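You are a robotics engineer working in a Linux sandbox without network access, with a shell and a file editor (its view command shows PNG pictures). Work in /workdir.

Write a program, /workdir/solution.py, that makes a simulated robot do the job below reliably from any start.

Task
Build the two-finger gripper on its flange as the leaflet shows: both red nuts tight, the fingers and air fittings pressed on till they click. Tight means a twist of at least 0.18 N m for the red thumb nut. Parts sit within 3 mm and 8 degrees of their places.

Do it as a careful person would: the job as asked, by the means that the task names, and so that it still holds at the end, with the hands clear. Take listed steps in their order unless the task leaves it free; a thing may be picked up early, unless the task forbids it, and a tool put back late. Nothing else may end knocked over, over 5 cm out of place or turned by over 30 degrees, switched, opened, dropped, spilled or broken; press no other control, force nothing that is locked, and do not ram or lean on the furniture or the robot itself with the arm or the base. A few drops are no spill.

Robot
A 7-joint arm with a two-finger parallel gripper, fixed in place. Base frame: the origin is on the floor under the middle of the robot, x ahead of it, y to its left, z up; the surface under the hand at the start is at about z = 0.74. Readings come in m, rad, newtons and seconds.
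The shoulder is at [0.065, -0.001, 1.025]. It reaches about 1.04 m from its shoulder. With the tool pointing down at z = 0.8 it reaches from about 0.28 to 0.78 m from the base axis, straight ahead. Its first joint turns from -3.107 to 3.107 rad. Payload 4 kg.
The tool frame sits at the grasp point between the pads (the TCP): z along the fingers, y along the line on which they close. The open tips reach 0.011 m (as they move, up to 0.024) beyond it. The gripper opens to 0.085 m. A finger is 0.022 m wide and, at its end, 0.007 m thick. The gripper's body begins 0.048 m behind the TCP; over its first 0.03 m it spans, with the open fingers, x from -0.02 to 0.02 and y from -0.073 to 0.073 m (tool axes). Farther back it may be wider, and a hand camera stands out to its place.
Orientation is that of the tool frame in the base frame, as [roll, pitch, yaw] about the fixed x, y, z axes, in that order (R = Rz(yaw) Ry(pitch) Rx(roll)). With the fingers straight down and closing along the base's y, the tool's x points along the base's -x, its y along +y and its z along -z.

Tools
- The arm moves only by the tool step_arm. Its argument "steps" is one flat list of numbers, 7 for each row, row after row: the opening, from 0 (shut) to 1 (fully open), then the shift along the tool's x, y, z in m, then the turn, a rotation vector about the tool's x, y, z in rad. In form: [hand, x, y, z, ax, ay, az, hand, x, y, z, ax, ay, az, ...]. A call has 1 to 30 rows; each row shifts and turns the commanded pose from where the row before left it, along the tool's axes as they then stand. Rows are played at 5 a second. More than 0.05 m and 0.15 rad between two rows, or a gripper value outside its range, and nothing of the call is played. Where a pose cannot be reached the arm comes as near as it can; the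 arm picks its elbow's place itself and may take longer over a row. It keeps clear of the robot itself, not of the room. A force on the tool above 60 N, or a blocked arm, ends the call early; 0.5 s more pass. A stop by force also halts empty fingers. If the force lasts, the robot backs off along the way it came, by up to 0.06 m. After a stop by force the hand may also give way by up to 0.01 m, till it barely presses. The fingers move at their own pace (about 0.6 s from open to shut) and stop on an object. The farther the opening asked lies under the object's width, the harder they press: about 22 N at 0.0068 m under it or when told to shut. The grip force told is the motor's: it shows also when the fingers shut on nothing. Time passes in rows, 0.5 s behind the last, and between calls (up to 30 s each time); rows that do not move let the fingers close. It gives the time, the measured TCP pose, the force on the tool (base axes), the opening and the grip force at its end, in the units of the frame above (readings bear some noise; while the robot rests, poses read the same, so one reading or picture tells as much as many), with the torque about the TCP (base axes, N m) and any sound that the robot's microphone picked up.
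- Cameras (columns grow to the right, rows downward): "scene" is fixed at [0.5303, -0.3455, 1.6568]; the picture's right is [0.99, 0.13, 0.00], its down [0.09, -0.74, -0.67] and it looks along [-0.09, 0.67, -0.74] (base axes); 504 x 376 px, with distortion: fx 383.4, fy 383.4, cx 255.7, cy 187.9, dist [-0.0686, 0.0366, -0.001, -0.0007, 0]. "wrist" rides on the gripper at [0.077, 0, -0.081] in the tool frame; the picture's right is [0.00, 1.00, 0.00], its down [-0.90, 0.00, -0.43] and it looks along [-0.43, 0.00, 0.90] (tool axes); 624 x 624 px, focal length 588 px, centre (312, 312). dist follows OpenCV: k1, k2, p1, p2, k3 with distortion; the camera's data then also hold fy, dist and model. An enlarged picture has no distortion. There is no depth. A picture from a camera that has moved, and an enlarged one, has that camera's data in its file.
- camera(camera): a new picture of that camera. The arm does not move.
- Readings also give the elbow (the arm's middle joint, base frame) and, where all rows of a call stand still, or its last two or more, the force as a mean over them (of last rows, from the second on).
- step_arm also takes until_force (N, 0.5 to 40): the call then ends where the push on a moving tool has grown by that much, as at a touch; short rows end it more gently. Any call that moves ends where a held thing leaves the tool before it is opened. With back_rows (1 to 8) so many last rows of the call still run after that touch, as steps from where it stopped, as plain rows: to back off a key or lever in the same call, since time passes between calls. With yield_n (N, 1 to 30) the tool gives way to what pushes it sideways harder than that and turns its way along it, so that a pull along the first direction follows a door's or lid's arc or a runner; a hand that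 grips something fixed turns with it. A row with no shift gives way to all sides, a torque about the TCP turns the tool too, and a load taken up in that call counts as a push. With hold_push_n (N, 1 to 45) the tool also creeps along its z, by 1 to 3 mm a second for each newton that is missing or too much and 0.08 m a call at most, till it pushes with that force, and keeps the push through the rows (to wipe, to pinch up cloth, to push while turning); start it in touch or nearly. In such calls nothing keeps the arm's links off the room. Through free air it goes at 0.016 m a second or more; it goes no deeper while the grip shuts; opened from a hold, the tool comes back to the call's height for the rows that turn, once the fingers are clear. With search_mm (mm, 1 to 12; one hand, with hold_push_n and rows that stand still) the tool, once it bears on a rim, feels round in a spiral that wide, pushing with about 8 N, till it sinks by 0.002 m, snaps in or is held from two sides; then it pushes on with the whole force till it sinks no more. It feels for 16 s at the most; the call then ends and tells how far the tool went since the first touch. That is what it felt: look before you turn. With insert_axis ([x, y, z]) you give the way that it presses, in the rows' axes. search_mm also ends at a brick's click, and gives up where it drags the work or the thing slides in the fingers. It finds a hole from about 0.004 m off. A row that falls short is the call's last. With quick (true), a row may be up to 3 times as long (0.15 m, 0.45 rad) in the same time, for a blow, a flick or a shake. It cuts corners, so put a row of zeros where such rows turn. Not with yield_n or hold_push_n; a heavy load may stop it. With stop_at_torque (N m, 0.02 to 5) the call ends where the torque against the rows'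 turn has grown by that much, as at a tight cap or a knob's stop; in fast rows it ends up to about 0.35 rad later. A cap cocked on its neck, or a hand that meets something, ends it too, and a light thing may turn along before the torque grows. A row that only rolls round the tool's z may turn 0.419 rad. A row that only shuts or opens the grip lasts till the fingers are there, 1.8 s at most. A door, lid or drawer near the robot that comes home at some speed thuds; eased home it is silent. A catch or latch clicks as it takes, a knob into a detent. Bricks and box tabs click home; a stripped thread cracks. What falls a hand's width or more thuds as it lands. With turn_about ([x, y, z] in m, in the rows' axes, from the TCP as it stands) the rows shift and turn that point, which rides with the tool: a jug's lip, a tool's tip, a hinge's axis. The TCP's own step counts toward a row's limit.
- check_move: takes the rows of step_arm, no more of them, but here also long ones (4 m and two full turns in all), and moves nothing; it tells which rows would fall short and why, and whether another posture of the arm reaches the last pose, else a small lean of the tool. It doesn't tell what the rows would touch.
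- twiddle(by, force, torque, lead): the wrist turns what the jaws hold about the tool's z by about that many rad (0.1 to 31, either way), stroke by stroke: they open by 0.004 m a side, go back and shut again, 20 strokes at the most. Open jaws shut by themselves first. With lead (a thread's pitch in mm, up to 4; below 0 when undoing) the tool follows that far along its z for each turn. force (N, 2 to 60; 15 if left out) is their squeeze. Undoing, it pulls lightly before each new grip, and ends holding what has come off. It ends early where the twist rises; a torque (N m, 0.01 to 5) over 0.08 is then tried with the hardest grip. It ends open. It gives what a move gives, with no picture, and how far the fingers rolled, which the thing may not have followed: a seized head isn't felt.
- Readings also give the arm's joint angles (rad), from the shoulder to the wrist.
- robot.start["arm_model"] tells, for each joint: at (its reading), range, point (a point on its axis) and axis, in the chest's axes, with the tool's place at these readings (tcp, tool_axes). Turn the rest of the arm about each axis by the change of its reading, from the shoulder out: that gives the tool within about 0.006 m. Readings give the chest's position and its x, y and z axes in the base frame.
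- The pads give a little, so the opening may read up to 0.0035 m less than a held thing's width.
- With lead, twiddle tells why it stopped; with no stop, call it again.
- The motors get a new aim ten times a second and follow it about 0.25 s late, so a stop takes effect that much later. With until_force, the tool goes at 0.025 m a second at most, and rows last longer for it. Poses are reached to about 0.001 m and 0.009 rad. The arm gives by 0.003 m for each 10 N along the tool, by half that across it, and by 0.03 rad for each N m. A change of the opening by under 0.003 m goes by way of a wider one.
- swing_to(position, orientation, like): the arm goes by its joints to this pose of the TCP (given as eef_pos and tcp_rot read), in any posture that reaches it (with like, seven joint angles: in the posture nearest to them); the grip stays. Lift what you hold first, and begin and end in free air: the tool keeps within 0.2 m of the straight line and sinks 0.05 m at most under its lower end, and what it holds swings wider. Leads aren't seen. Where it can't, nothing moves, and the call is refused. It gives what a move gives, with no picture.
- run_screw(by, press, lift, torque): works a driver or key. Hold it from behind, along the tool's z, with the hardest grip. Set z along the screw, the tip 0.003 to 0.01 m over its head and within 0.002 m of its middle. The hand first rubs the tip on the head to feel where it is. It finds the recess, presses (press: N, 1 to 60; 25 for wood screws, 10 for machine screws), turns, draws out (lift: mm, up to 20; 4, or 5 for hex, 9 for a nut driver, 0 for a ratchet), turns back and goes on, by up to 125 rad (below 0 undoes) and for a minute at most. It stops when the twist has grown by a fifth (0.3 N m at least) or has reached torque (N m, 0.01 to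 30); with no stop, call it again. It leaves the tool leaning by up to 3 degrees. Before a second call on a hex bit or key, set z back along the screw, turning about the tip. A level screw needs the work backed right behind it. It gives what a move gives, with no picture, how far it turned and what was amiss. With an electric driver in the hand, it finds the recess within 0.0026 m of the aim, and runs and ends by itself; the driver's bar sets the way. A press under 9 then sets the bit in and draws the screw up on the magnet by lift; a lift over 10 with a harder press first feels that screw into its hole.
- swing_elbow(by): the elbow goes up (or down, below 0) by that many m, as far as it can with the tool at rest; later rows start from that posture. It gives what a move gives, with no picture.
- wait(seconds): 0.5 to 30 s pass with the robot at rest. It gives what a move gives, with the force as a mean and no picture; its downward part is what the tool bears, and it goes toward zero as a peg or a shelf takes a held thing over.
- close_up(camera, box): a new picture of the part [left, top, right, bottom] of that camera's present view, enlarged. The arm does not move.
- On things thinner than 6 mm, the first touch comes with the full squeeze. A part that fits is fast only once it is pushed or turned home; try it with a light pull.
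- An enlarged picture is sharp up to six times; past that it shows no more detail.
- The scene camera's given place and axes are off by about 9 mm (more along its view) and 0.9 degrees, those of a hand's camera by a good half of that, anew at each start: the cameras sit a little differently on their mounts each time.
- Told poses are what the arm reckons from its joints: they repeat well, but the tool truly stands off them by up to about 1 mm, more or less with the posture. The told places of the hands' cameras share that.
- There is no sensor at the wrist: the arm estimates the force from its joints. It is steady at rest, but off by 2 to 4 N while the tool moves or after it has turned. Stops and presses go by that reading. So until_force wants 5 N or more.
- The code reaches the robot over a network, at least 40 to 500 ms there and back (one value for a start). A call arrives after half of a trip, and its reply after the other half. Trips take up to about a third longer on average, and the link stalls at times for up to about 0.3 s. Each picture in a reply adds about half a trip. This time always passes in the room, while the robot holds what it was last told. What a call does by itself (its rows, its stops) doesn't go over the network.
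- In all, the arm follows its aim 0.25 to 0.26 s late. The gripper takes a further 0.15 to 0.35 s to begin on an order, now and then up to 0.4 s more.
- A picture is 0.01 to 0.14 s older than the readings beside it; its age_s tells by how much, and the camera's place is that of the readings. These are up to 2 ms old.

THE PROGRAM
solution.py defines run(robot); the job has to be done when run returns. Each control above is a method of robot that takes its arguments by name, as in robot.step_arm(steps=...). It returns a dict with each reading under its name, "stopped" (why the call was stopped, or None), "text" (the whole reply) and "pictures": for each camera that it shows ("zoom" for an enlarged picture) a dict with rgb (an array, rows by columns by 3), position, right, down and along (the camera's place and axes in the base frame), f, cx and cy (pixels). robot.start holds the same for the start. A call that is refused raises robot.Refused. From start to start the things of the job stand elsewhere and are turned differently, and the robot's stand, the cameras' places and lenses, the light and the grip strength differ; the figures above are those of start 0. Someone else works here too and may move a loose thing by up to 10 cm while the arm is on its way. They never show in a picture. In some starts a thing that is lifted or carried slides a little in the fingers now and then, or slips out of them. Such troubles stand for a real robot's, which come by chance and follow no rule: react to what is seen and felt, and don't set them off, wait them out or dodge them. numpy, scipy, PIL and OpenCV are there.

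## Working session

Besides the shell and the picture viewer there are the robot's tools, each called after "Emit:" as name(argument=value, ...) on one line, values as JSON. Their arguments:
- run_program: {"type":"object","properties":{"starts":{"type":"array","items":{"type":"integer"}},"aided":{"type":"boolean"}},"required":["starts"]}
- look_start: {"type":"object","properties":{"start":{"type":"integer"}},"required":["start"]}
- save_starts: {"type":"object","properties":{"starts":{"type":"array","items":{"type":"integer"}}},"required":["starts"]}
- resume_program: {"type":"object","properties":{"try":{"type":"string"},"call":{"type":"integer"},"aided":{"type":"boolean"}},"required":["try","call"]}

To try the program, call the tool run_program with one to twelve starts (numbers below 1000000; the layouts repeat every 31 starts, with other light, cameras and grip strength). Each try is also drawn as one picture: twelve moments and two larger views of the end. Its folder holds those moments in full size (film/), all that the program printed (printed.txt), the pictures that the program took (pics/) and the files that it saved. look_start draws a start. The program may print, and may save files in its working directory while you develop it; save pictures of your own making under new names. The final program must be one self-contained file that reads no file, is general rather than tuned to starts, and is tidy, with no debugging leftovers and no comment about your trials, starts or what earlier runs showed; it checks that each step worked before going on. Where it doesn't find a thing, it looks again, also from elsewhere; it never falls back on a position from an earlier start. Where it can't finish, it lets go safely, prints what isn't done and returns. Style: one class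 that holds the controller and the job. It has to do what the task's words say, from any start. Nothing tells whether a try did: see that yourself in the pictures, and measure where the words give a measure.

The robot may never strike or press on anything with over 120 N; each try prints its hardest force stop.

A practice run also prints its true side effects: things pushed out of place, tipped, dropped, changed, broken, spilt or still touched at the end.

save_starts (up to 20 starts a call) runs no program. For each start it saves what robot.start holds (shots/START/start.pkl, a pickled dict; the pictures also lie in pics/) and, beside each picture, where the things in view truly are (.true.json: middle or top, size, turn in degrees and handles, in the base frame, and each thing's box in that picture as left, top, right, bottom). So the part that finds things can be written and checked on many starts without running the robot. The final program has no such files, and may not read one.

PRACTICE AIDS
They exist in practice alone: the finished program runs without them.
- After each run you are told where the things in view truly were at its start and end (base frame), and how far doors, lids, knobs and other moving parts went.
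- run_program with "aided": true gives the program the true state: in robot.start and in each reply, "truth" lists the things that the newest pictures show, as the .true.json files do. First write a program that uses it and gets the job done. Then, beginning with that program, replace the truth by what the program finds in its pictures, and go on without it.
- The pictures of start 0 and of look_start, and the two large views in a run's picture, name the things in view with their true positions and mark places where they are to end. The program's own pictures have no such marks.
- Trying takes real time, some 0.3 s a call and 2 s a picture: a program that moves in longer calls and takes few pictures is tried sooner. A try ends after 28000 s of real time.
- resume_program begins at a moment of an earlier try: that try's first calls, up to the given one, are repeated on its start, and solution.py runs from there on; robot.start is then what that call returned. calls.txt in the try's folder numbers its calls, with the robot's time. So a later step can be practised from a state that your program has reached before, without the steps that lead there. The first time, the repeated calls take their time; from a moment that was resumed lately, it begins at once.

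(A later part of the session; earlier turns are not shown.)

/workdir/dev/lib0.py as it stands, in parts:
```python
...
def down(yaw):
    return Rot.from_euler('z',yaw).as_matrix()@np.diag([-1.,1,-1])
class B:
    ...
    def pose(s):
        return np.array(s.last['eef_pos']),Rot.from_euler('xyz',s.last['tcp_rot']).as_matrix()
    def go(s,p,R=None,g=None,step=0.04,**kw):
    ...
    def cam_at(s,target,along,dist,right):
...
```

View /tmp/m.png

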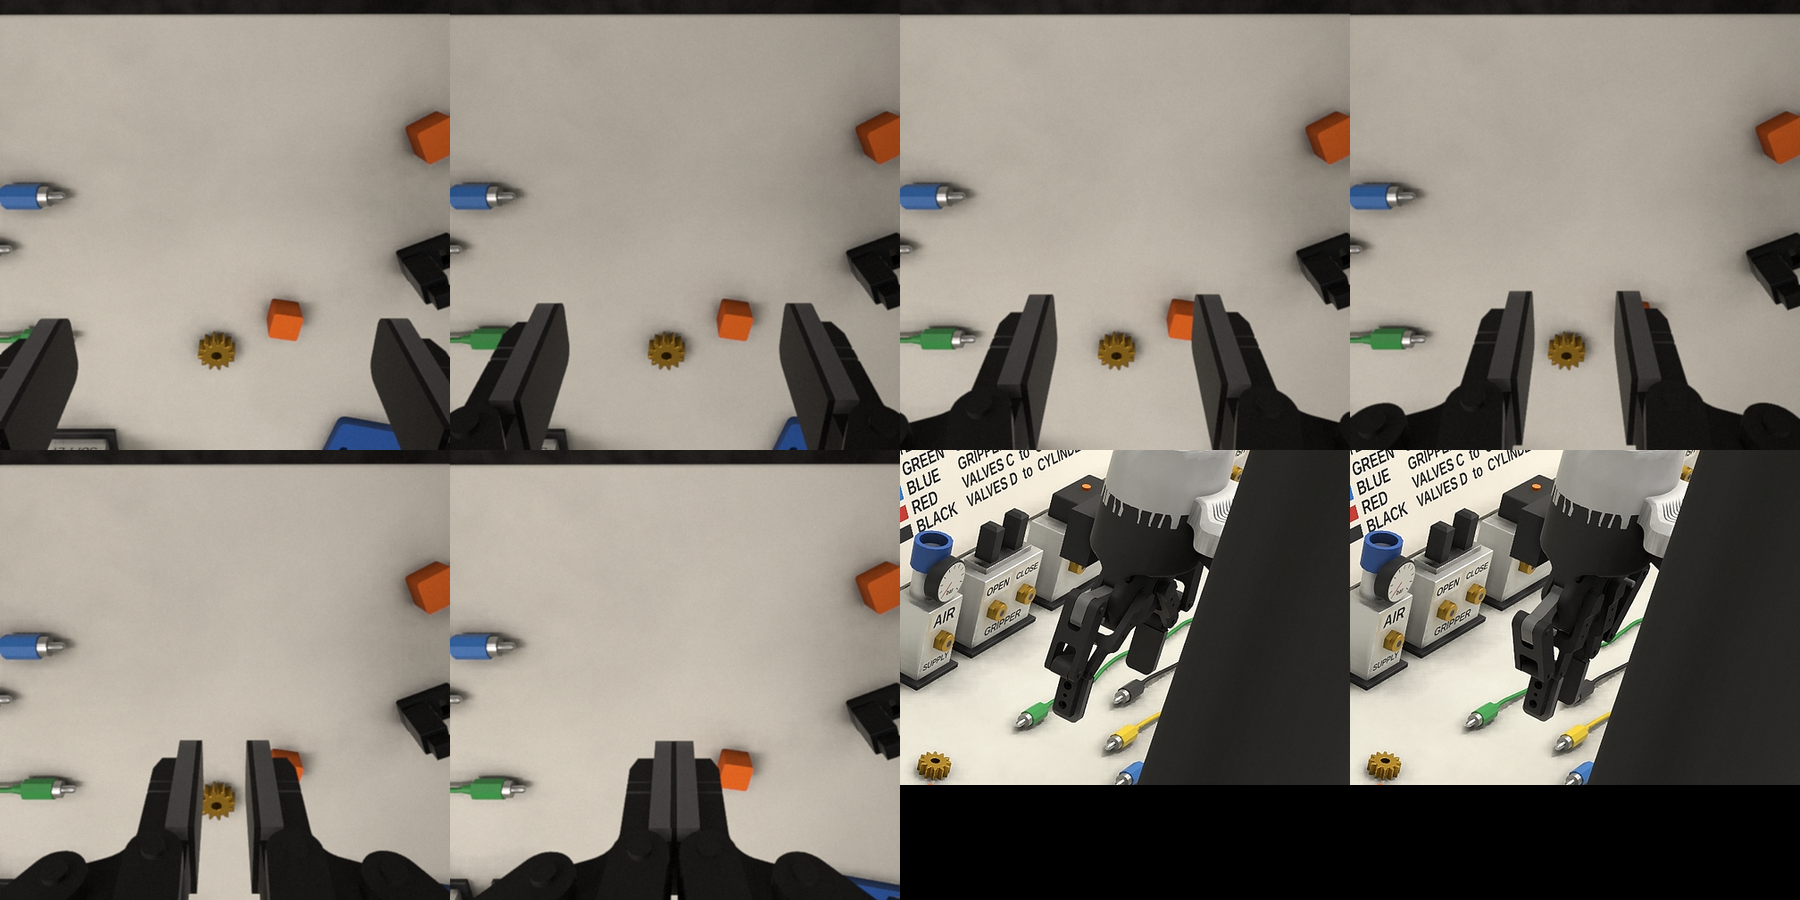

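```bash
cd /workdir; cat dev/lib0.py > solution.py; cat >> solution.py <<'EOF'
import pickle,json
def run(robot):
    b=B(robot)
    R=down(np.radians(45))
    P=np.array([0.39,0.33,0.87])
    cmd=np.zeros(3)
    out=open('o.txt','w')
    def show(tag):
        p,Rm=b.pose()
        print(tag,np.round(cmd*1000,2),np.round((R.T@(p-P)-cmd)*1000,1),np.round(np.degrees(Rot.from_matrix(R.T@Rm).as_rotvec()),2),b.last['joint angles'],b.last['ft_force'],file=out)
    def rows(r,**k):
        nonlocal cmd
        b.last=robot.step_arm(steps=[float(x) for q in r for x in [1,*q,0,0,0]],**k)
        cmd=cmd+np.sum(r,0)
    b.go(P,R);show('arrive')
    for i in range(3):
        rows([[0,0,-0.01],[0,0,0.01]]);show('updown')
    for i in range(3):
        rows([[0,0,-0.01],[0,0,0],[0,0,0.01]]);show('up0down')
    for i in range(3):
        rows([[0,0,-0.003],[0,0,0],[0,0,0.003]]);show('up3down')
    for i in range(8):
        rows([[0.00025,0,-0.01],[0,0,0],[0,0,0.01]]);show('x,up0down')
    for i in range(8):
        rows([[0,0.00025,-0.01],[0,0,0],[0,0,0.01]]);show('y,up0down')
    for i in range(12):
        rows([[0,0,0.001]]);show('z1')
    for i in range(8):
        rows([[0,0,0.002]]);show('z2')
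    for i in range(10):
        rows([[0.0005,0,0]]);show('x.5')
    for i in range(10):
        rows([[0,-0.0005,0]]);show('y.5')
    for i in range(4):
        rows([[0,0,-0.01]]);rows([[0,0,0.002]]*5,until_force=8);show('until')
    for i in range(3):
        rows([[0,0,-0.01]]);rows([[0,0,0]]*3,hold_push_n=8);show('push')
        rows([[0,0,0]]);show('zero')
    out.close()
EOF
```

```text
(no output)
```

Emit:
run_program(starts=[1])

```text
start 1: the program ran to its end; ended at 110 s after 83 calls; force stops 0; side effects: none; picture: runs/008_start1/film.png
truly, at the start (base frame, m): gripper housing middle [0.165, 0.577, 0.749], turned -64.0 degrees; brass pinion middle [0.648, 0.087, 0.746], turned -7.0 degrees; gripper cover middle [0.612, 0.291, 0.744], turned -59.0 degrees; toothed rack middle [0.321, 0.231, 0.755], turned -58.0 degrees; dowel pin middle [0.253, 0.473, 0.75], turned -91.0 degrees; finger tip middle [0.593, 0.099, 0.749], turned 35.0 degrees; toothed rack middle [0.336, 0.56, 0.755], turned 169.0 degrees; dowel pin middle [0.03, 0.435, 0.75], turned -21.0 degrees; finger tip middle [0.451, 0.064, 0.749], turned 164.0 degrees; jaw sensor middle [0.296, 0.495, 0.757], turned 140.0 degrees; snap-on finger middle [0.366, 0.129, 0.764], turned 144.0 degrees; red thumb nut middle [0.439, 0.182, 0.747], turned 74.0 degrees; air fitting middle [0.227, 0.308, 0.754], turned -102.0 degrees; snap-on finger middle [0.496, 0.13, 0.764], turned 69.0 degrees; red thumb nut middle [0.512, 0.427, 0.747], turned -96.0 degrees; air fitting middle [0.095, 0.404, 0.754], turned 153.0 degrees
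truly, at the end (base frame, m): gripper housing middle [0.165, 0.577, 0.749], turned -64.0 degrees; brass pinion middle [0.648, 0.087, 0.746], turned -7.0 degrees; gripper cover middle [0.612, 0.291, 0.744], turned -59.0 degrees; toothed rack middle [0.321, 0.231, 0.755], turned -58.0 degrees; dowel pin middle [0.253, 0.473, 0.75], turned -91.0 degrees; finger tip middle [0.593, 0.099, 0.749], turned 35.0 degrees; toothed rack middle [0.336, 0.56, 0.755], turned 169.0 degrees; dowel pin middle [0.03, 0.435, 0.75], turned -21.0 degrees; finger tip middle [0.451, 0.064, 0.749], turned 164.0 degrees; jaw sensor middle [0.296, 0.495, 0.757], turned 140.0 degrees; snap-on finger middle [0.366, 0.129, 0.764], turned 144.0 degrees; red thumb nut middle [0.439, 0.182, 0.747], turned 74.0 degrees; air fitting middle [0.227, 0.308, 0.754], turned -102.0 degrees; snap-on finger middle [0.496, 0.13, 0.764], turned 69.0 degrees; red thumb nut middle [0.512, 0.427, 0.747], turned -96.0 degrees; air fitting middle [0.095, 0.404, 0.754], turned 153.0 degrees
```

```bash
cd /workdir; cat runs/008_start1/o.txt
```

```text
arrive [0. 0. 0.] [ 0.6 -0.8 -1.1] [-0.32 -0.11  0.1 ] [0.241, 0.75, -0.89, 1.681, 0.658, 1.037, 2.576] [-5.8, -0.2, 3.1]
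updown [0. 0. 0.] [ 0.2 -0.5 -0.6] [-0.32 -0.    0.1 ] [0.243, 0.75, -0.89, 1.679, 0.658, 1.037, 2.574] [-3.8, -0.5, 3.7]
updown [0. 0. 0.] [ 0.8  0.1 -0.5] [-0.32 -0.    0.1 ] [0.243, 0.75, -0.89, 1.681, 0.658, 1.037, 2.573] [-5.4, 0.0, 2.6]
updown [0. 0. 0.] [ 1.1 -0.3 -0.5] [-0.32 -0.    0.1 ] [0.241, 0.75, -0.892, 1.681, 0.658, 1.037, 2.573] [-5.1, 0.3, 1.4]
up0down [0. 0. 0.] [ 0.1 -0.4 -0.5] [-0.32 -0.    0.1 ] [0.243, 0.752, -0.892, 1.679, 0.66, 1.038, 2.574] [-4.4, -0.1, 3.1]
up0down [0. 0. 0.] [ 0.7  0.  -0.2] [-0.32 -0.    0.1 ] [0.243, 0.752, -0.892, 1.681, 0.66, 1.037, 2.571] [-5.0, -2.1, 3.8]
up0down [0. 0. 0.] [ 0.6 -0.1 -0.5] [-0.32 -0.    0.1 ] [0.241, 0.752, -0.894, 1.681, 0.66, 1.038, 2.571] [-4.1, 0.7, 1.6]
up3down [0. 0. 0.] [ 0.6 -0.2 -0.7] [-0.32 -0.    0.1 ] [0.241, 0.752, -0.894, 1.681, 0.66, 1.038, 2.573] [-5.3, -0.3, 2.8]
up3down [0. 0. 0.] [ 0.  -0.7 -0.5] [-0.32 -0.    0.1 ] [0.241, 0.754, -0.894, 1.677, 0.661, 1.038, 2.573] [-5.8, 1.0, 1.6]
up3down [0. 0. 0.] [ 0.  -0.4 -0.4] [-0.21 -0.11  0.1 ] [0.241, 0.752, -0.892, 1.679, 0.661, 1.038, 2.571] [-4.4, 0.1, 2.1]
x,up0down [0.25 0.   0.  ] [0.7 0.2 0.4] [-0.32 -0.    0.1 ] [0.243, 0.754, -0.894, 1.681, 0.663, 1.037, 2.569] [-4.2, -0.2, 1.4]
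x,up0down [0.5 0.  0. ] [ 0.4  0.1 -0.1] [-0.21 -0.    0.1 ] [0.243, 0.752, -0.894, 1.681, 0.661, 1.038, 2.569] [-5.7, 1.3, 1.9]
x,up0down [0.75 0.   0.  ] [0.2 0.3 0.2] [-0.32 -0.    0.1 ] [0.243, 0.754, -0.894, 1.681, 0.663, 1.037, 2.569] [-4.1, 0.7, 3.3]
x,up0down [1. 0. 0.] [ 0.6  0.6 -0.1] [-0.32 -0.    0.1 ] [0.241, 0.752, -0.895, 1.684, 0.663, 1.037, 2.567] [-3.8, 1.2, 3.3]
x,up0down [1.25 0.   0.  ] [0.2 0.6 0.3] [-0.32 -0.    0.1 ] [0.241, 0.754, -0.895, 1.684, 0.663, 1.037, 2.567] [-4.6, -0.5, 4.7]
x,up0down [1.5 0.  0. ] [0.1 0.5 0.3] [-0.32 -0.    0.1 ] [0.239, 0.752, -0.895, 1.684, 0.665, 1.035, 2.566] [-5.2, 1.4, 3.8]
x,up0down [1.75 0.   0.  ] [-0.3  0.4  0.6] [-0.32 -0.    0.1 ] [0.239, 0.754, -0.897, 1.684, 0.665, 1.037, 2.567] [-6.4, 0.8, 2.2]
x,up0down [2. 0. 0.] [0.1 0.4 0.5] [-0.32 -0.    0.1 ] [0.239, 0.752, -0.897, 1.686, 0.665, 1.035, 2.566] [-5.0, -0.1, 3.0]
y,up0down [2.   0.25 0.  ] [ 0.6  0.1 -0.1] [-0.32 -0.    0.1 ] [0.239, 0.752, -0.899, 1.686, 0.665, 1.037, 2.566] [-5.4, -0.3, 1.8]
y,up0down [2.  0.5 0. ] [-0.1  0.3  0.6] [-0.32 -0.    0.1 ] [0.239, 0.754, -0.899, 1.686, 0.665, 1.037, 2.564] [-6.3, 2.1, 3.4]
y,up0down [2.   0.75 0.  ] [-0.   0.5  0.1] [-0.32 -0.    0.1 ] [0.241, 0.752, -0.899, 1.686, 0.665, 1.037, 2.564] [-4.4, 0.2, 1.9]
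y,up0down [2. 1. 0.] [-0.4 -0.   0.3] [-0.32 -0.    0.1 ] [0.239, 0.754, -0.899, 1.684, 0.667, 1.038, 2.564] [-3.1, 0.1, 1.9]
y,up0down [2.   1.25 0.  ] [-0.2  0.2  0.9] [-0.32 -0.    0.1 ] [0.241, 0.754, -0.899, 1.686, 0.667, 1.037, 2.562] [-4.4, 0.2, 3.5]
y,up0down [2.  1.5 0. ] [0.1 0.5 0. ] [-0.32 -0.    0.1 ] [0.241, 0.754, -0.901, 1.686, 0.667, 1.037, 2.56] [-4.1, 0.4, 1.2]
y,up0down [2.   1.75 0.  ] [-0.2  0.1 -0.1] [-0.32 -0.    0.1 ] [0.241, 0.754, -0.901, 1.684, 0.667, 1.038, 2.562] [-4.7, 1.9, 3.3]
y,up0down [2. 2. 0.] [-0.2 -0.3 -0.2] [-0.32 -0.    0.1 ] [0.239, 0.754, -0.902, 1.686, 0.667, 1.038, 2.562] [-4.0, 0.7, 4.3]
z1 [2. 2. 1.] [ 0.3 -0.2  0.1] [-0.21 -0.11  0.1 ] [0.241, 0.754, -0.901, 1.688, 0.668, 1.035, 2.559] [-4.2, 0.9, 4.2]
z1 [2. 2. 2.] [ 0.3 -0.3  0.1] [-0.21 -0.    0.1 ] [0.241, 0.756, -0.899, 1.689, 0.67, 1.033, 2.559] [-4.1, 0.9, 4.5]
z1 [2. 2. 3.] [ 0.1 -0.4  0.1] [-0.21 -0.11  0.1 ] [0.243, 0.757, -0.897, 1.689, 0.672, 1.03, 2.557] [-3.9, 1.3, 4.4]
z1 [2. 2. 4.] [ 0.2 -0.4  0.1] [-0.21 -0.    0.1 ] [0.243, 0.759, -0.897, 1.691, 0.674, 1.028, 2.555] [-3.4, 0.4, 4.7]
z1 [2. 2. 5.] [ 0.1 -0.4  0.1] [-0.21 -0.    0.1 ] [0.243, 0.761, -0.895, 1.693, 0.675, 1.026, 2.555] [-4.7, 0.2, 4.6]
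z1 [2. 2. 6.] [ 0.4 -0.4  0.4] [-0.21 -0.    0.1 ] [0.244, 0.761, -0.894, 1.695, 0.677, 1.023, 2.553] [-5.2, 0.3, 4.5]
z1 [2. 2. 7.] [ 0.2 -0.2  0.3] [-0.21 -0.    0.1 ] [0.244, 0.763, -0.892, 1.695, 0.679, 1.021, 2.552] [-4.6, 0.2, 3.8]
z1 [2. 2. 8.] [ 0.4 -0.3  0.2] [-0.21 -0.    0.1 ] [0.246, 0.764, -0.892, 1.696, 0.679, 1.019, 2.55] [-5.3, 0.5, 3.7]
z1 [2. 2. 9.] [ 0.3 -0.3  0.2] [-0.21 -0.    0.1 ] [0.246, 0.766, -0.89, 1.698, 0.681, 1.016, 2.55] [-5.1, -0.3, 2.8]
z1 [ 2.  2. 10.] [ 0.3 -0.2  0.2] [-0.21 -0.    0.1 ] [0.246, 0.768, -0.888, 1.698, 0.682, 1.014, 2.548] [-4.9, -1.3, 3.2]
z1 [ 2.  2. 11.] [ 0.2 -0.4  0.3] [-0.21 -0.11  0.1 ] [0.248, 0.768, -0.888, 1.7, 0.684, 1.012, 2.546] [-5.6, -1.1, 3.1]
z1 [ 2.  2. 12.] [ 0.3 -0.1  0.2] [-0.21 -0.11  0.1 ] [0.248, 0.77, -0.887, 1.702, 0.686, 1.009, 2.546] [-5.0, -0.8, 3.1]
z2 [ 2.  2. 14.] [-0.  -0.2 -0.3] [-0.21 -0.    0.1 ] [0.25, 0.771, -0.885, 1.702, 0.688, 1.007, 2.545] [-4.3, 0.1, 3.2]
z2 [ 2.  2. 16.] [-0.2 -0.1 -0.2] [-0.32 -0.    0.1 ] [0.251, 0.777, -0.881, 1.703, 0.691, 1.002, 2.543] [-4.5, 0.0, 3.5]
z2 [ 2.  2. 18.] [-0.3 -0.3  0.4] [-0.32 -0.    0.1 ] [0.253, 0.78, -0.88, 1.705, 0.695, 0.998, 2.539] [-5.6, 0.0, 3.5]
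z2 [ 2.  2. 20.] [-0.5 -0.4  0.3] [-0.21 -0.    0.1 ] [0.255, 0.784, -0.876, 1.707, 0.698, 0.993, 2.538] [-6.3, 0.8, 3.3]
z2 [ 2.  2. 22.] [-0.5 -0.1  0.2] [-0.21 -0.    0.1 ] [0.255, 0.785, -0.874, 1.709, 0.702, 0.99, 2.534] [-5.1, 0.6, 3.1]
z2 [ 2.  2. 24.] [-0.4 -0.1  0.3] [-0.21 -0.    0.1 ] [0.257, 0.789, -0.871, 1.71, 0.703, 0.984, 2.532] [-5.6, -0.1, 1.5]
z2 [ 2.  2. 26.] [-0.6 -0.2  0.2] [-0.21 -0.    0.1 ] [0.258, 0.791, -0.869, 1.714, 0.707, 0.981, 2.531] [-4.9, 0.3, 2.1]
z2 [ 2.  2. 28.] [-0.7 -0.2  0.2] [-0.32 -0.    0.1 ] [0.26, 0.794, -0.866, 1.716, 0.71, 0.976, 2.527] [-4.8, 0.9, 3.1]
x.5 [ 2.5  2.  28. ] [-1.2 -0.3  0. ] [-0.21 -0.11  0.1 ] [0.26, 0.794, -0.866, 1.716, 0.71, 0.976, 2.527] [-4.8, 0.8, 3.1]
x.5 [ 3.  2. 28.] [-0.1 -0.2  0.1] [-0.32 -0.11  0.1 ] [0.258, 0.791, -0.867, 1.721, 0.71, 0.974, 2.527] [-4.2, 1.1, 2.6]
x.5 [ 3.5  2.  28. ] [-0.7 -0.2  0.2] [-0.32 -0.    0.1 ] [0.258, 0.792, -0.867, 1.721, 0.71, 0.974, 2.527] [-4.3, 1.4, 2.2]
x.5 [ 4.  2. 28.] [ 0.2 -0.4  0.1] [-0.32 -0.11  0.1 ] [0.257, 0.789, -0.867, 1.726, 0.71, 0.97, 2.525] [-3.4, 1.2, 3.2]
x.5 [ 4.5  2.  28. ] [-0.2 -0.4  0.1] [-0.32 -0.11  0.1 ] [0.257, 0.789, -0.867, 1.724, 0.71, 0.97, 2.525] [-3.5, 1.3, 3.3]
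x.5 [ 5.  2. 28.] [-0.7 -0.4  0.1] [-0.32 -0.11  0.1 ] [0.257, 0.789, -0.867, 1.724, 0.71, 0.97, 2.525] [-3.2, 1.2, 3.3]
x.5 [ 5.5  2.  28. ] [ 0.2 -0.5  0.1] [-0.32 -0.11  0.1 ] [0.255, 0.787, -0.867, 1.73, 0.71, 0.969, 2.524] [-3.6, 0.8, 3.3]
x.5 [ 6.  2. 28.] [-0.2 -0.4  0.2] [-0.32 -0.11  0.1 ] [0.255, 0.787, -0.867, 1.73, 0.71, 0.969, 2.524] [-3.6, 1.2, 3.0]
x.5 [ 6.5  2.  28. ] [-0.7 -0.4  0.2] [-0.32 -0.11  0.1 ] [0.255, 0.787, -0.867, 1.73, 0.71, 0.969, 2.524] [-4.1, 0.9, 3.3]
x.5 [ 7.  2. 28.] [ 0.1 -0.5 -0.1] [-0.32 -0.11  0.1 ] [0.253, 0.785, -0.869, 1.735, 0.71, 0.965, 2.522] [-4.3, 1.5, 2.4]
y.5 [ 7.   1.5 28. ] [0.1 0.1 0. ] [-0.32 -0.11  0.1 ] [0.253, 0.785, -0.869, 1.735, 0.71, 0.965, 2.522] [-4.1, 1.1, 2.5]
y.5 [ 7.  1. 28.] [-0.5 -0.3  0.2] [-0.32 -0.11  0.1 ] [0.251, 0.787, -0.869, 1.731, 0.71, 0.967, 2.525] [-5.0, 0.7, 2.5]
y.5 [ 7.   0.5 28. ] [ 0.1 -0.4  0.2] [-0.32 -0.11  0.1 ] [0.25, 0.785, -0.869, 1.735, 0.71, 0.965, 2.525] [-5.9, 0.8, 0.9]
y.5 [ 7.  0. 28.] [0.1 0.2 0.2] [-0.32 -0.11  0.1 ] [0.25, 0.785, -0.869, 1.735, 0.71, 0.967, 2.525] [-5.7, 0.9, 1.3]
y.5 [ 7.  -0.5 28. ] [-0.9 -0.1  0.1] [-0.32 -0.    0.1 ] [0.25, 0.787, -0.869, 1.731, 0.71, 0.967, 2.527] [-5.8, 0.7, 2.0]
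y.5 [ 7. -1. 28.] [-0.1 -0.2  0.2] [-0.32 -0.11  0.1 ] [0.246, 0.785, -0.869, 1.735, 0.71, 0.967, 2.529] [-5.6, 1.7, 2.1]
y.5 [ 7.  -1.5 28. ] [-0.1  0.3  0.3] [-0.32 -0.11  0.1 ] [0.246, 0.785, -0.869, 1.735, 0.71, 0.967, 2.529] [-5.4, 1.7, 2.3]
y.5 [ 7. -2. 28.] [-0.2 -0.8  0.1] [-0.32 -0.11  0.1 ] [0.243, 0.785, -0.869, 1.735, 0.71, 0.967, 2.531] [-5.3, 1.2, 2.5]
y.5 [ 7.  -2.5 28. ] [-0.1 -0.3  0.2] [-0.32 -0.11  0.1 ] [0.244, 0.785, -0.869, 1.735, 0.71, 0.967, 2.531] [-5.2, 1.3, 2.4]
y.5 [ 7. -3. 28.] [-0.1  0.2  0.2] [-0.32 -0.11  0.1 ] [0.244, 0.785, -0.869, 1.735, 0.71, 0.967, 2.531] [-5.2, 0.9, 2.6]
until [ 7. -3. 28.] [-0.5 -0.3  0.3] [-0.32 -0.    0.1 ] [0.243, 0.787, -0.869, 1.733, 0.712, 0.967, 2.532] [-2.1, -0.5, 3.1]
until [ 7. -3. 28.] [ 0.1 -0.2  0.3] [-0.32 -0.    0.1 ] [0.251, 0.778, -0.85, 1.733, 0.695, 0.958, 2.546] [-1.5, 0.4, 1.1]
until [ 7. -3. 28.] [-0.3  0.1  0. ] [-0.21 -0.    0.1 ] [0.251, 0.778, -0.852, 1.733, 0.695, 0.96, 2.545] [0.6, -2.0, 0.8]
until [ 7. -3. 28.] [ 0.1 -0.   0.4] [-0.32 -0.    0.1 ] [0.251, 0.778, -0.852, 1.733, 0.696, 0.958, 2.545] [-1.7, 0.8, 1.5]
push [ 7. -3. 18.] [-0.2 -0.1  7.1] [-0.32 -0.    0.1 ] [0.25, 0.775, -0.855, 1.731, 0.691, 0.965, 2.548] [-0.1, -1.7, 3.2]
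zero [ 7. -3. 18.] [-0.3 -0.2  6.8] [-0.21 -0.11  0.1 ] [0.248, 0.773, -0.857, 1.731, 0.691, 0.965, 2.548] [0.3, -1.4, 2.6]
push [ 7. -3.  8.] [-0.2  0.  16.3] [-0.32 -0.    0.1 ] [0.248, 0.773, -0.857, 1.73, 0.689, 0.969, 2.55] [-0.8, -2.4, 3.7]
zero [ 7. -3.  8.] [-0.3 -0.  15.9] [-0.21 -0.11  0.1 ] [0.248, 0.773, -0.859, 1.73, 0.689, 0.969, 2.548] [-0.7, -1.9, 2.9]
push [ 7. -3. -2.] [ 0.2  0.2 21.3] [-0.32 -0.    0.1 ] [0.244, 0.766, -0.866, 1.726, 0.682, 0.979, 2.553] [-1.0, 0.5, 1.5]
zero [ 7. -3. -2.] [ 0.1  0.1 21.1] [-0.21 -0.11  0.1 ] [0.244, 0.766, -0.866, 1.726, 0.682, 0.979, 2.553] [-0.7, 0.8, 1.3]
```

```bash
cd /workdir; cat > dev/rect.py <<'EOF'
import numpy as np,cv2,pickle,json
def rect(pic,c,yaw,z,w,h,s,gain=1,grid=5):
    a=np.radians(yaw);R=np.array([[np.cos(a),-np.sin(a)],[np.sin(a),np.cos(a)]])
    xs=(np.arange(int(w*s))+.5)/s-w/2;ys=h/2-(np.arange(int(h*s))+.5)/s
    X,Y=np.meshgrid(xs,ys);P=np.stack([X,Y],-1)@R.T/1000+c[:2]
    d=np.concatenate([P,np.full(X.shape+(1,),z)],-1)-pic['position']
    u=d@pic['right']/(d@pic['along'])*pic['f']+pic['cx']-.5;v=d@pic['down']/(d@pic['along'])*pic['f']+pic['cy']-.5
    im=cv2.remap(np.ascontiguousarray(pic['rgb']),u.astype('f4'),v.astype('f4'),cv2.INTER_CUBIC)
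    im=(255*(im/255.)**(1/gain)).astype('u1')
    ov=im.copy()
    for x in np.arange(-200,200,grid):
        u=int((x+w/2)*s);cv2.line(ov,(u,0),(u,im.shape[0]),(0,255,255) if x%(2*grid) else (255,0,0),1)
        v=int((h/2-x)*s);cv2.line(ov,(0,v),(im.shape[1],v),(0,255,255) if x%(2*grid) else (255,0,0),1)
    return cv2.addWeighted(im,.75,ov,.25,0)
EOF
python3 -c "
import sys;sys.path.insert(0,'dev')
from rect import *
L=pickle.load(open('runs/005_start1/log.pkl','rb'))
T={}
for t in L[0][4]: T.setdefault(t['name'],t)
t=T['gripper housing'];a=rect(L[0][3],t['centre'],t['yaw'],0.758,180,100,8)
t=T['gripper cover'];b=rect(L[6][3],t['centre'],t['yaw'],0.748,180,80,8)
cv2.imwrite('/tmp/m.png',np.vstack([a,b])[...,::-1])
t=T['toothed rack'];a=rect(L[9][3],t['centre'],t['yaw'],0.751,72,30,20)
t=T['snap-on finger'];b=rect(L[21][3],t['centre'],t['yaw']+90,0.750,72,36,20,2)
cv2.imwrite('/tmp/m2.png',np.vstack([a,b])[...,::-1])
print(L[9][3]['f'],L[9][3]['cx'],L[9][3]['cy'])
"
```

```text
1319.8 307.5 305.3
```

View /tmp/m.png

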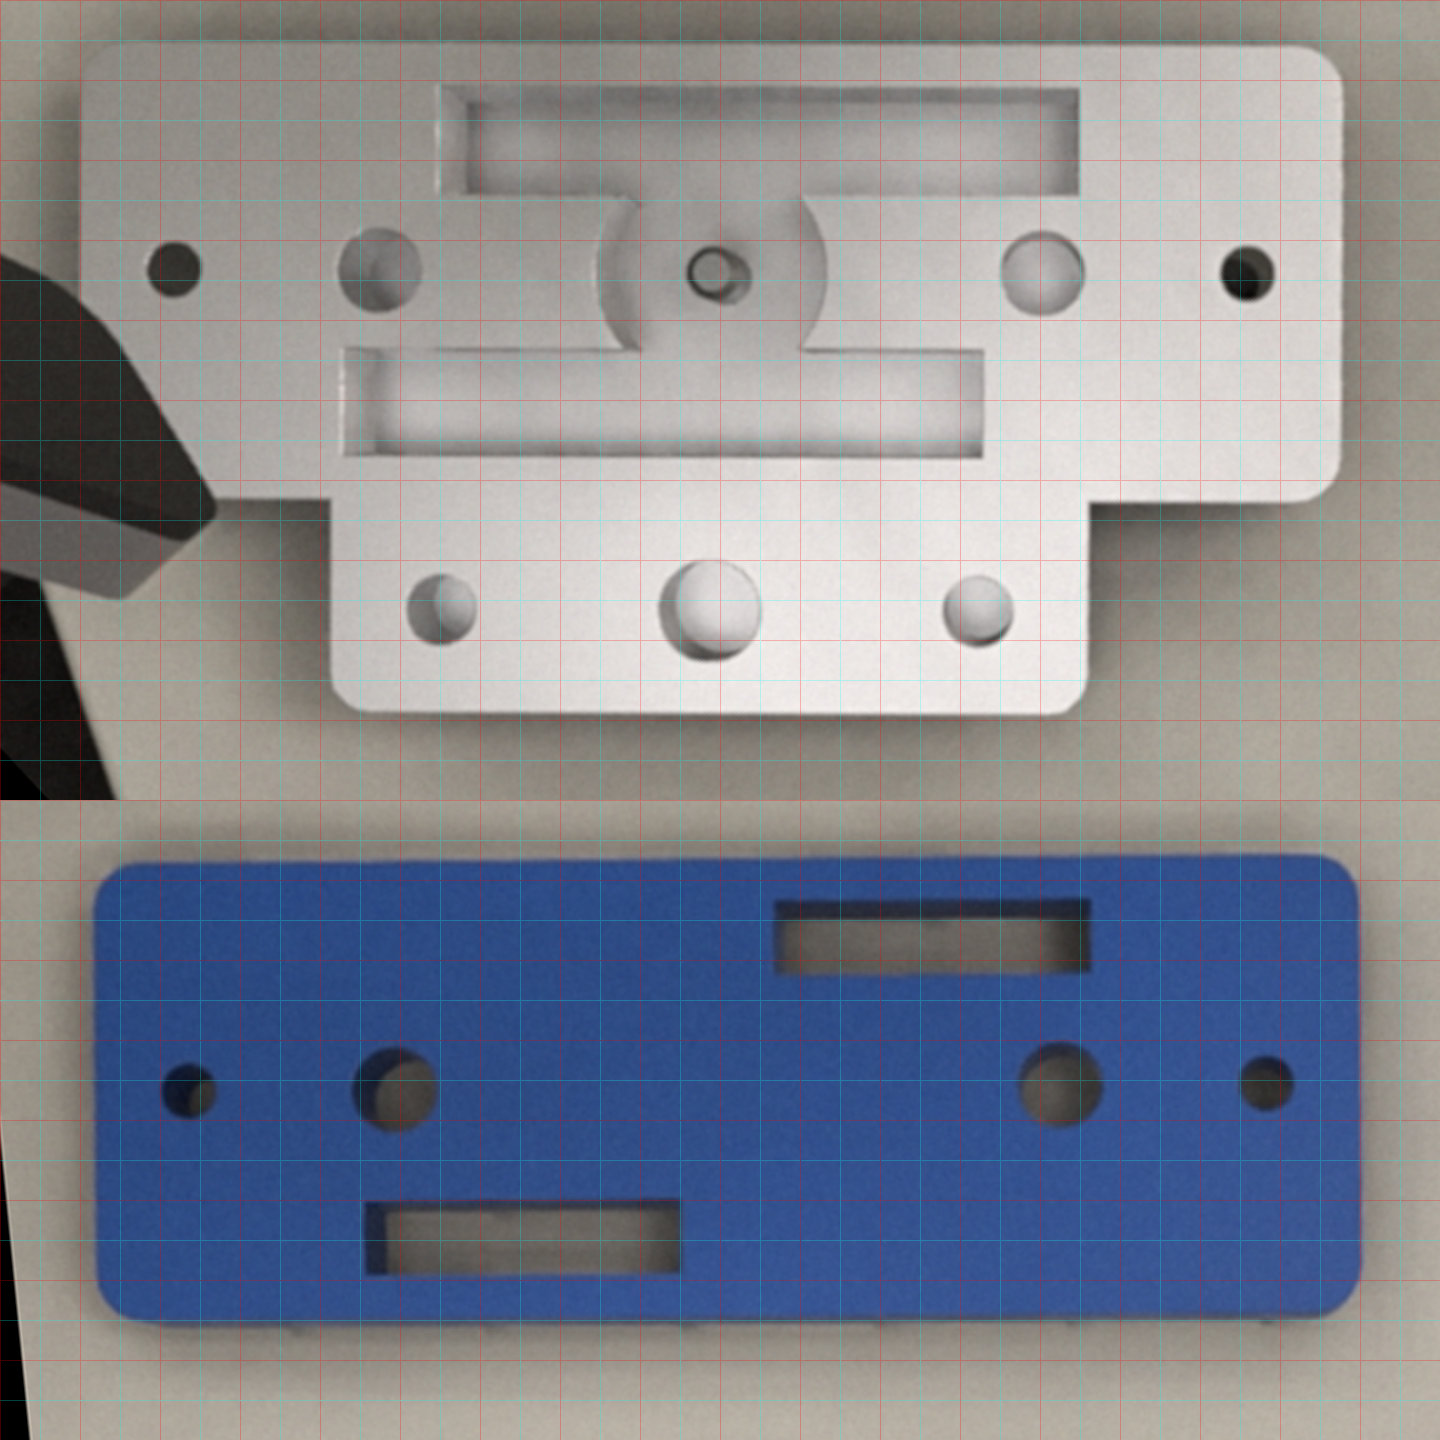

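View /tmp/m2.png

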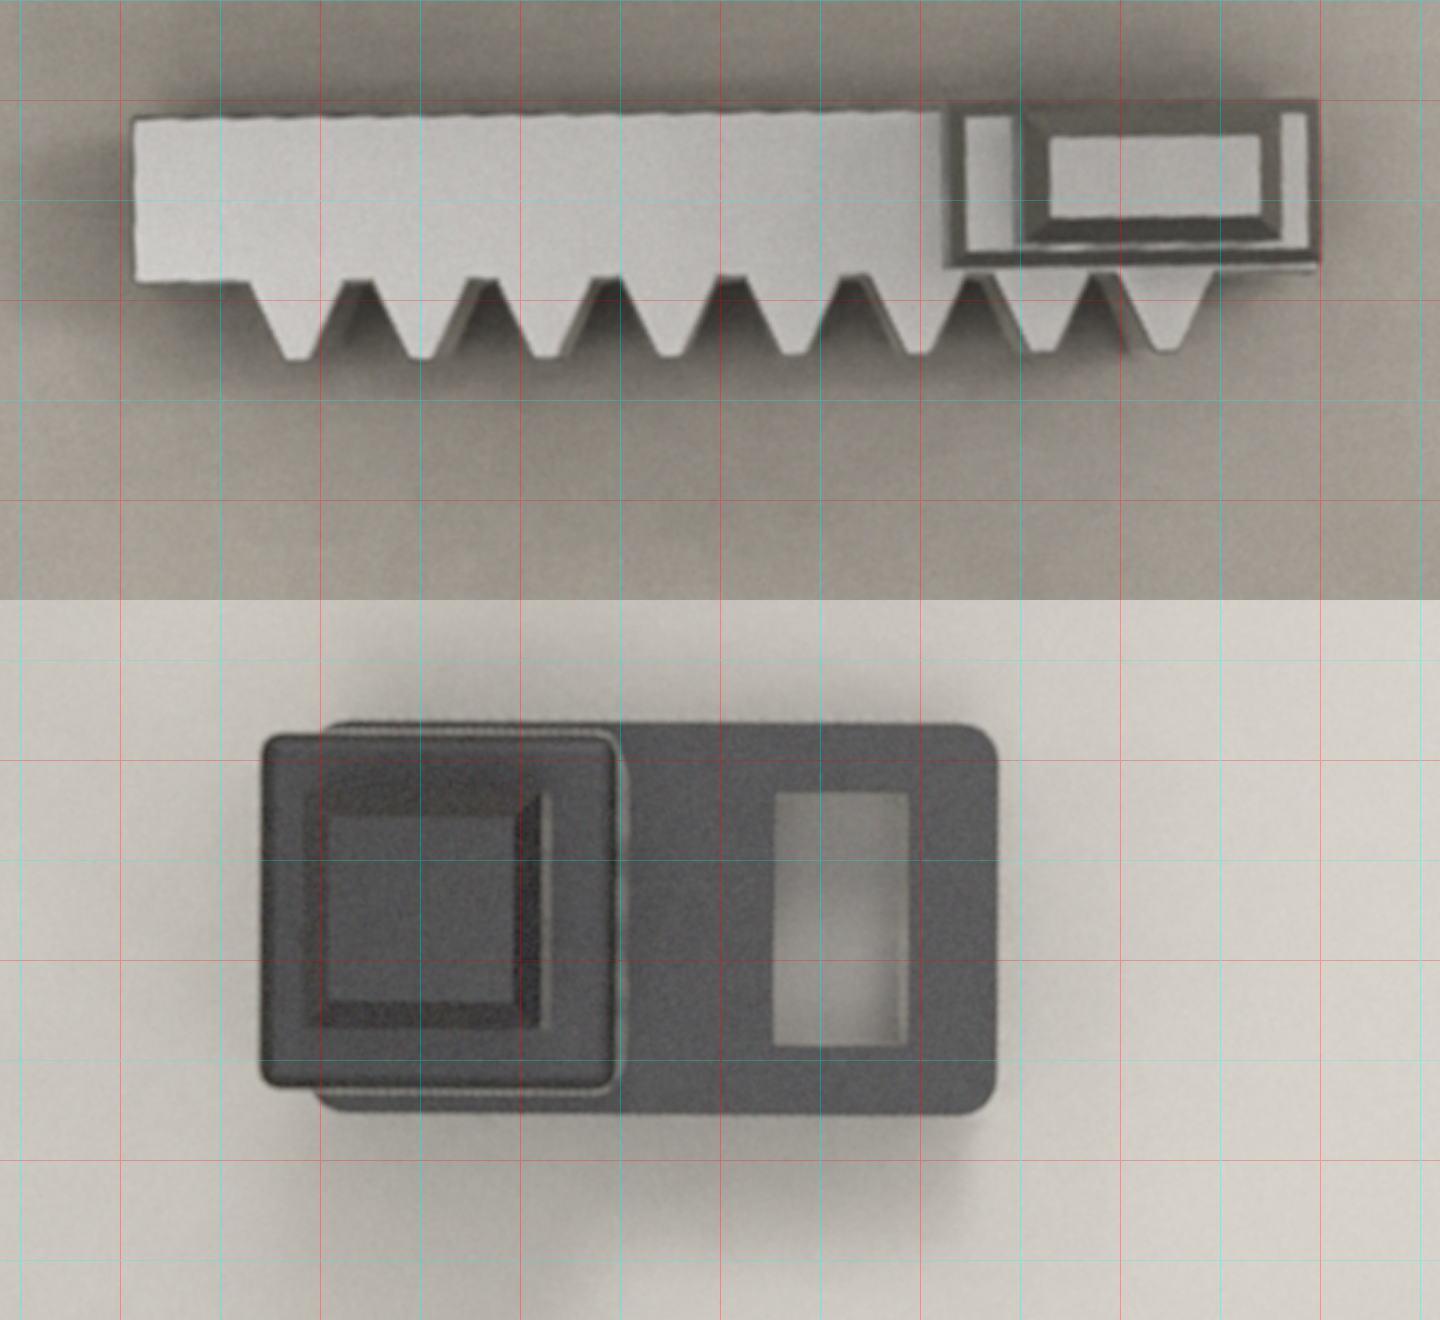

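```bash
cd /workdir; cat dev/lib0.py > solution.py; cat >> solution.py <<'EOF'
import pickle,json
def run(robot):
    b=B(robot)
    things=robot.start['truth']
    log=[]
    def shot(name,X,half):
        r=robot.camera(camera='wrist');pic=r['pictures']['wrist']
        d=X-pic['position'];u,v=np.array([d@pic['right'],d@pic['down']])/(d@pic['along'])*pic['f']+312
        h=max(52,half/(d@pic['along'])*588)
        z=None
        if h<250:
            u=np.clip(u,h,624-h);v=np.clip(v,h,624-h)
            z=robot.close_up(camera='wrist',box=[int(u-h),int(v-h),int(u+h),int(v+h)])['pictures']['zoom']
        log.append((name,b.last,pic,z,things))
    X=np.array([t for t in things if t['name']=='gripper cover'][0]['centre'])
    for yaw,tilt,h in [(20,0,0.1),(110,0,0.1),(200,0,0.1),(110,0,0.2),(20,0,0.25),(-60,0,0.12),(20,20,0.12),(110,-20,0.12)]:
        R=down(np.radians(yaw))@Rot.from_euler('y',tilt,degrees=True).as_matrix()
        al=R@np.array([-0.43,0,0.9028]);p=X-al*(h+0.1)-R@np.array([0.077,0,-0.081])
        b.go(p,R);shot('gripper cover',X,0.2)
    b.go([0.55,-0.03,0.86],down(np.radians(45)))
    for g in (1,0.7,0.4,0.15):
        b.last=robot.step_arm(steps=[g,0,0,0,0,0,0]);b.g=g
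        pic=robot.camera(camera='wrist')['pictures']['wrist']
        log.append(('hand',b.last,pic,None,None))
        for box in ([[0,400,224,624],[400,400,624,624]] if g>.5 else [[180,370,434,624]]):
            log.append(('hand',b.last,pic,robot.close_up(camera='wrist',box=box)['pictures']['zoom'],None))
    b.g=1
    b.go([0.45,0.1,0.92])
    seen=set()
    things=things+[dict(name='flange',centre=[0.39,0.35,0.75],size=[0.2,0.2,0.02],yaw=-45)]
    for t in things:
        if t['name'] in seen or t['name']=='gripper cover': continue
        seen.add(t['name'])
        X=np.array(t['centre'])
        az=np.arctan2(X[1],X[0])
        half=max(t['size'])*0.6+0.006
        for k,(tilt,daz) in enumerate([(30,-1.4),(55,0),(30,1.4)]):
            a=az+daz;tl=np.radians(tilt)
            al=np.array([np.cos(a)*np.sin(tl),np.sin(a)*np.sin(tl),-np.cos(tl)])
            dist=0.2 if half<0.07 else 0.25
            p,R=b.cam_at(X,al,dist,[-np.sin(a),np.cos(a),0])
            p0,R0=b.pose()
            if k==0: b.go([p0[0],p0[1],0.92],down(az))
            b.go(p,R)
            shot(t['name'],X,half)
    pickle.dump(log,open('log.pkl','wb'))
EOF
```

```text
(no output)
```

Emit:
run_program(starts=[2,6], aided=true)

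```text
start 2: the program ran to its end; ended at 158 s after 128 calls; force stops 0; side effects: none; picture: runs/009_start2/film.png
truly, at the start (base frame, m): gripper housing middle [0.323, 0.538, 0.749], turned -142.0 degrees; brass pinion middle [0.344, 0.223, 0.746], turned -8.0 degrees; gripper cover middle [0.593, 0.218, 0.744], turned -157.0 degrees; toothed rack middle [0.252, 0.219, 0.755], turned -170.0 degrees; dowel pin middle [0.212, 0.453, 0.75], turned 158.0 degrees; finger tip middle [0.362, 0.165, 0.749], turned -76.0 degrees; toothed rack middle [0.495, 0.398, 0.755], turned 60.0 degrees; dowel pin middle [0.306, 0.245, 0.75], turned 21.0 degrees; finger tip middle [0.551, 0.339, 0.749], turned -112.0 degrees; jaw sensor middle [0.112, 0.523, 0.757], turned -138.0 degrees; snap-on finger middle [0.26, 0.296, 0.764], turned 21.0 degrees; red thumb nut middle [0.432, 0.173, 0.747], turned -163.0 degrees; air fitting middle [0.179, 0.439, 0.754], turned 14.0 degrees; snap-on finger middle [0.61, 0.104, 0.764], turned 177.0 degrees; red thumb nut middle [0.493, 0.149, 0.747], turned 1.0 degrees; air fitting middle [0.438, 0.445, 0.754], turned 11.0 degrees
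truly, at the end (base frame, m): gripper housing middle [0.323, 0.538, 0.749], turned -142.0 degrees; brass pinion middle [0.344, 0.223, 0.746], turned -8.0 degrees; gripper cover middle [0.593, 0.218, 0.744], turned -157.0 degrees; toothed rack middle [0.252, 0.219, 0.755], turned -170.0 degrees; dowel pin middle [0.212, 0.453, 0.75], turned 158.0 degrees; toothed rack middle [0.495, 0.398, 0.755], turned 60.0 degrees; dowel pin middle [0.306, 0.245, 0.75], turned 21.0 degrees; finger tip middle [0.551, 0.339, 0.749], turned -112.0 degrees; jaw sensor middle [0.112, 0.523, 0.757], turned -138.0 degrees; snap-on finger middle [0.26, 0.296, 0.764], turned 21.0 degrees; air fitting middle [0.179, 0.439, 0.754], turned 14.0 degrees; snap-on finger middle [0.61, 0.104, 0.764], turned 177.0 degrees; air fitting middle [0.438, 0.445, 0.754], turned 11.0 degrees; gripper leaflet middle [0.636, 0.533, 0.873], turned -46.0 degrees; parts block middle [0.15, 0.412, 0.747], turned -45.0 degrees

start 6: the program ran to its end; ended at 157 s after 128 calls; force stops 0; side effects: none; picture: runs/009_start6/film.png
truly, at the start (base frame, m): gripper housing middle [0.257, 0.582, 0.749], turned -156.0 degrees; brass pinion middle [0.362, 0.184, 0.746], turned 121.0 degrees; gripper cover middle [0.603, 0.178, 0.744], turned 117.0 degrees; toothed rack middle [0.18, 0.644, 0.755], turned 36.0 degrees; dowel pin middle [0.356, 0.546, 0.75], turned -82.0 degrees; finger tip middle [0.473, 0.352, 0.749], turned 176.0 degrees; toothed rack middle [0.073, 0.39, 0.755], turned -11.0 degrees; dowel pin middle [0.083, 0.587, 0.75], turned -107.0 degrees; finger tip middle [0.534, 0.298, 0.749], turned 140.0 degrees; jaw sensor middle [0.43, 0.224, 0.757], turned -9.0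 degrees; snap-on finger middle [0.316, 0.263, 0.764], turned 56.0 degrees; red thumb nut middle [0.492, 0.258, 0.747], turned -5.0 degrees; air fitting middle [0.006, 0.474, 0.754], turned 113.0 degrees; snap-on finger middle [0.446, 0.168, 0.764], turned 140.0 degrees; red thumb nut middle [0.217, 0.298, 0.747], turned -16.0 degrees; air fitting middle [0.224, 0.416, 0.754], turned 123.0 degrees
truly, at the end (base frame, m): gripper housing middle [0.257, 0.582, 0.749], turned -156.0 degrees; brass pinion middle [0.362, 0.184, 0.746], turned 121.0 degrees; gripper cover middle [0.603, 0.178, 0.744], turned 117.0 degrees; toothed rack middle [0.18, 0.644, 0.755], turned 36.0 degrees; dowel pin middle [0.356, 0.546, 0.75], turned -82.0 degrees; finger tip middle [0.473, 0.352, 0.749], turned 176.0 degrees; toothed rack middle [0.073, 0.39, 0.755], turned -11.0 degrees; dowel pin middle [0.083, 0.587, 0.75], turned -107.0 degrees; finger tip middle [0.534, 0.298, 0.749], turned 140.0 degrees; jaw sensor middle [0.43, 0.224, 0.757], turned -9.0 degrees; snap-on finger middle [0.316, 0.263, 0.764], turned 56.0 degrees; red thumb nut middle [0.492, 0.258, 0.747], turned -5.0 degrees; air fitting middle [0.006, 0.474, 0.754], turned 113.0 degrees; snap-on finger middle [0.446, 0.168, 0.764], turned 140.0 degrees; red thumb nut middle [0.217, 0.298, 0.747], turned -16.0 degrees; air fitting middle [0.224, 0.416, 0.754], turned 123.0 degrees
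```

```bash
cd /workdir; python3 -c "
import pickle,numpy as np,cv2
from scipy.spatial.transform import Rotation as Rot
L=pickle.load(open('runs/009_start6/log.pkl','rb'))
ims=[(255*(l[3]['rgb']/255)**0.6).astype('u1') for l in L if l[0]=='hand' and l[3] is not None]
cv2.imwrite('/tmp/m.png',np.vstack([np.hstack([ims[0],ims[1],ims[4]]),np.hstack([ims[2],ims[3],ims[5]])])[...,::-1])
for l in L[:10]:
    R=Rot.from_euler('xyz',l[1]['tcp_rot']).as_matrix();p=np.array(l[1]['eef_pos']);c=l[2]
    print(np.round(R.T@(c['position']-p)*1000,2),np.round(R.T@c['right'],4),np.round(R.T@c['along'],4),l[1]['finger_gap'])
"
```

```text
[ 77.78  -0.21 -82.69] [-8.e-04  1.e+00  5.e-04] [-4.318e-01 -9.000e-04  9.020e-01] 0.0853
[ 77.     0.41 -83.15] [7.000e-04 9.999e-01 1.000e-04] [-4.322e-01  2.000e-04  9.017e-01] 0.0853
[ 77.03   0.17 -83.15] [ 1.e-03  1.e+00 -8.e-04] [-0.4317  0.0011  0.902 ] 0.0853
[ 77.12   0.12 -83.15] [ 0.001  1.    -0.001] [-0.4316  0.0012  0.902 ] 0.0853
[ 77.02  -0.16 -82.89] [ 0.0019  1.0001 -0.002 ] [-0.43    0.0026  0.9029] 0.0853
[ 77.19  -0.49 -83.29] [ 0.0015  1.     -0.0027] [-0.4303  0.0031  0.9027] 0.0853
[ 77.47   0.2  -82.59] [ 1.1e-03  1.0e+00 -6.0e-04] [-0.4303  0.0011  0.9027] 0.0853
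[ 77.1    0.65 -82.94] [-4.e-04  1.e+00 -1.e-03] [-4.306e-01  8.000e-04  9.025e-01] 0.0853
[ 76.96   0.23 -82.75] [1.e-03 1.e+00 3.e-04] [-4.326e-01  1.000e-04  9.016e-01] 0.0853
[ 76.96   0.23 -82.75] [1.e-03 1.e+00 3.e-04] [-4.326e-01  1.000e-04  9.016e-01] 0.0853
```

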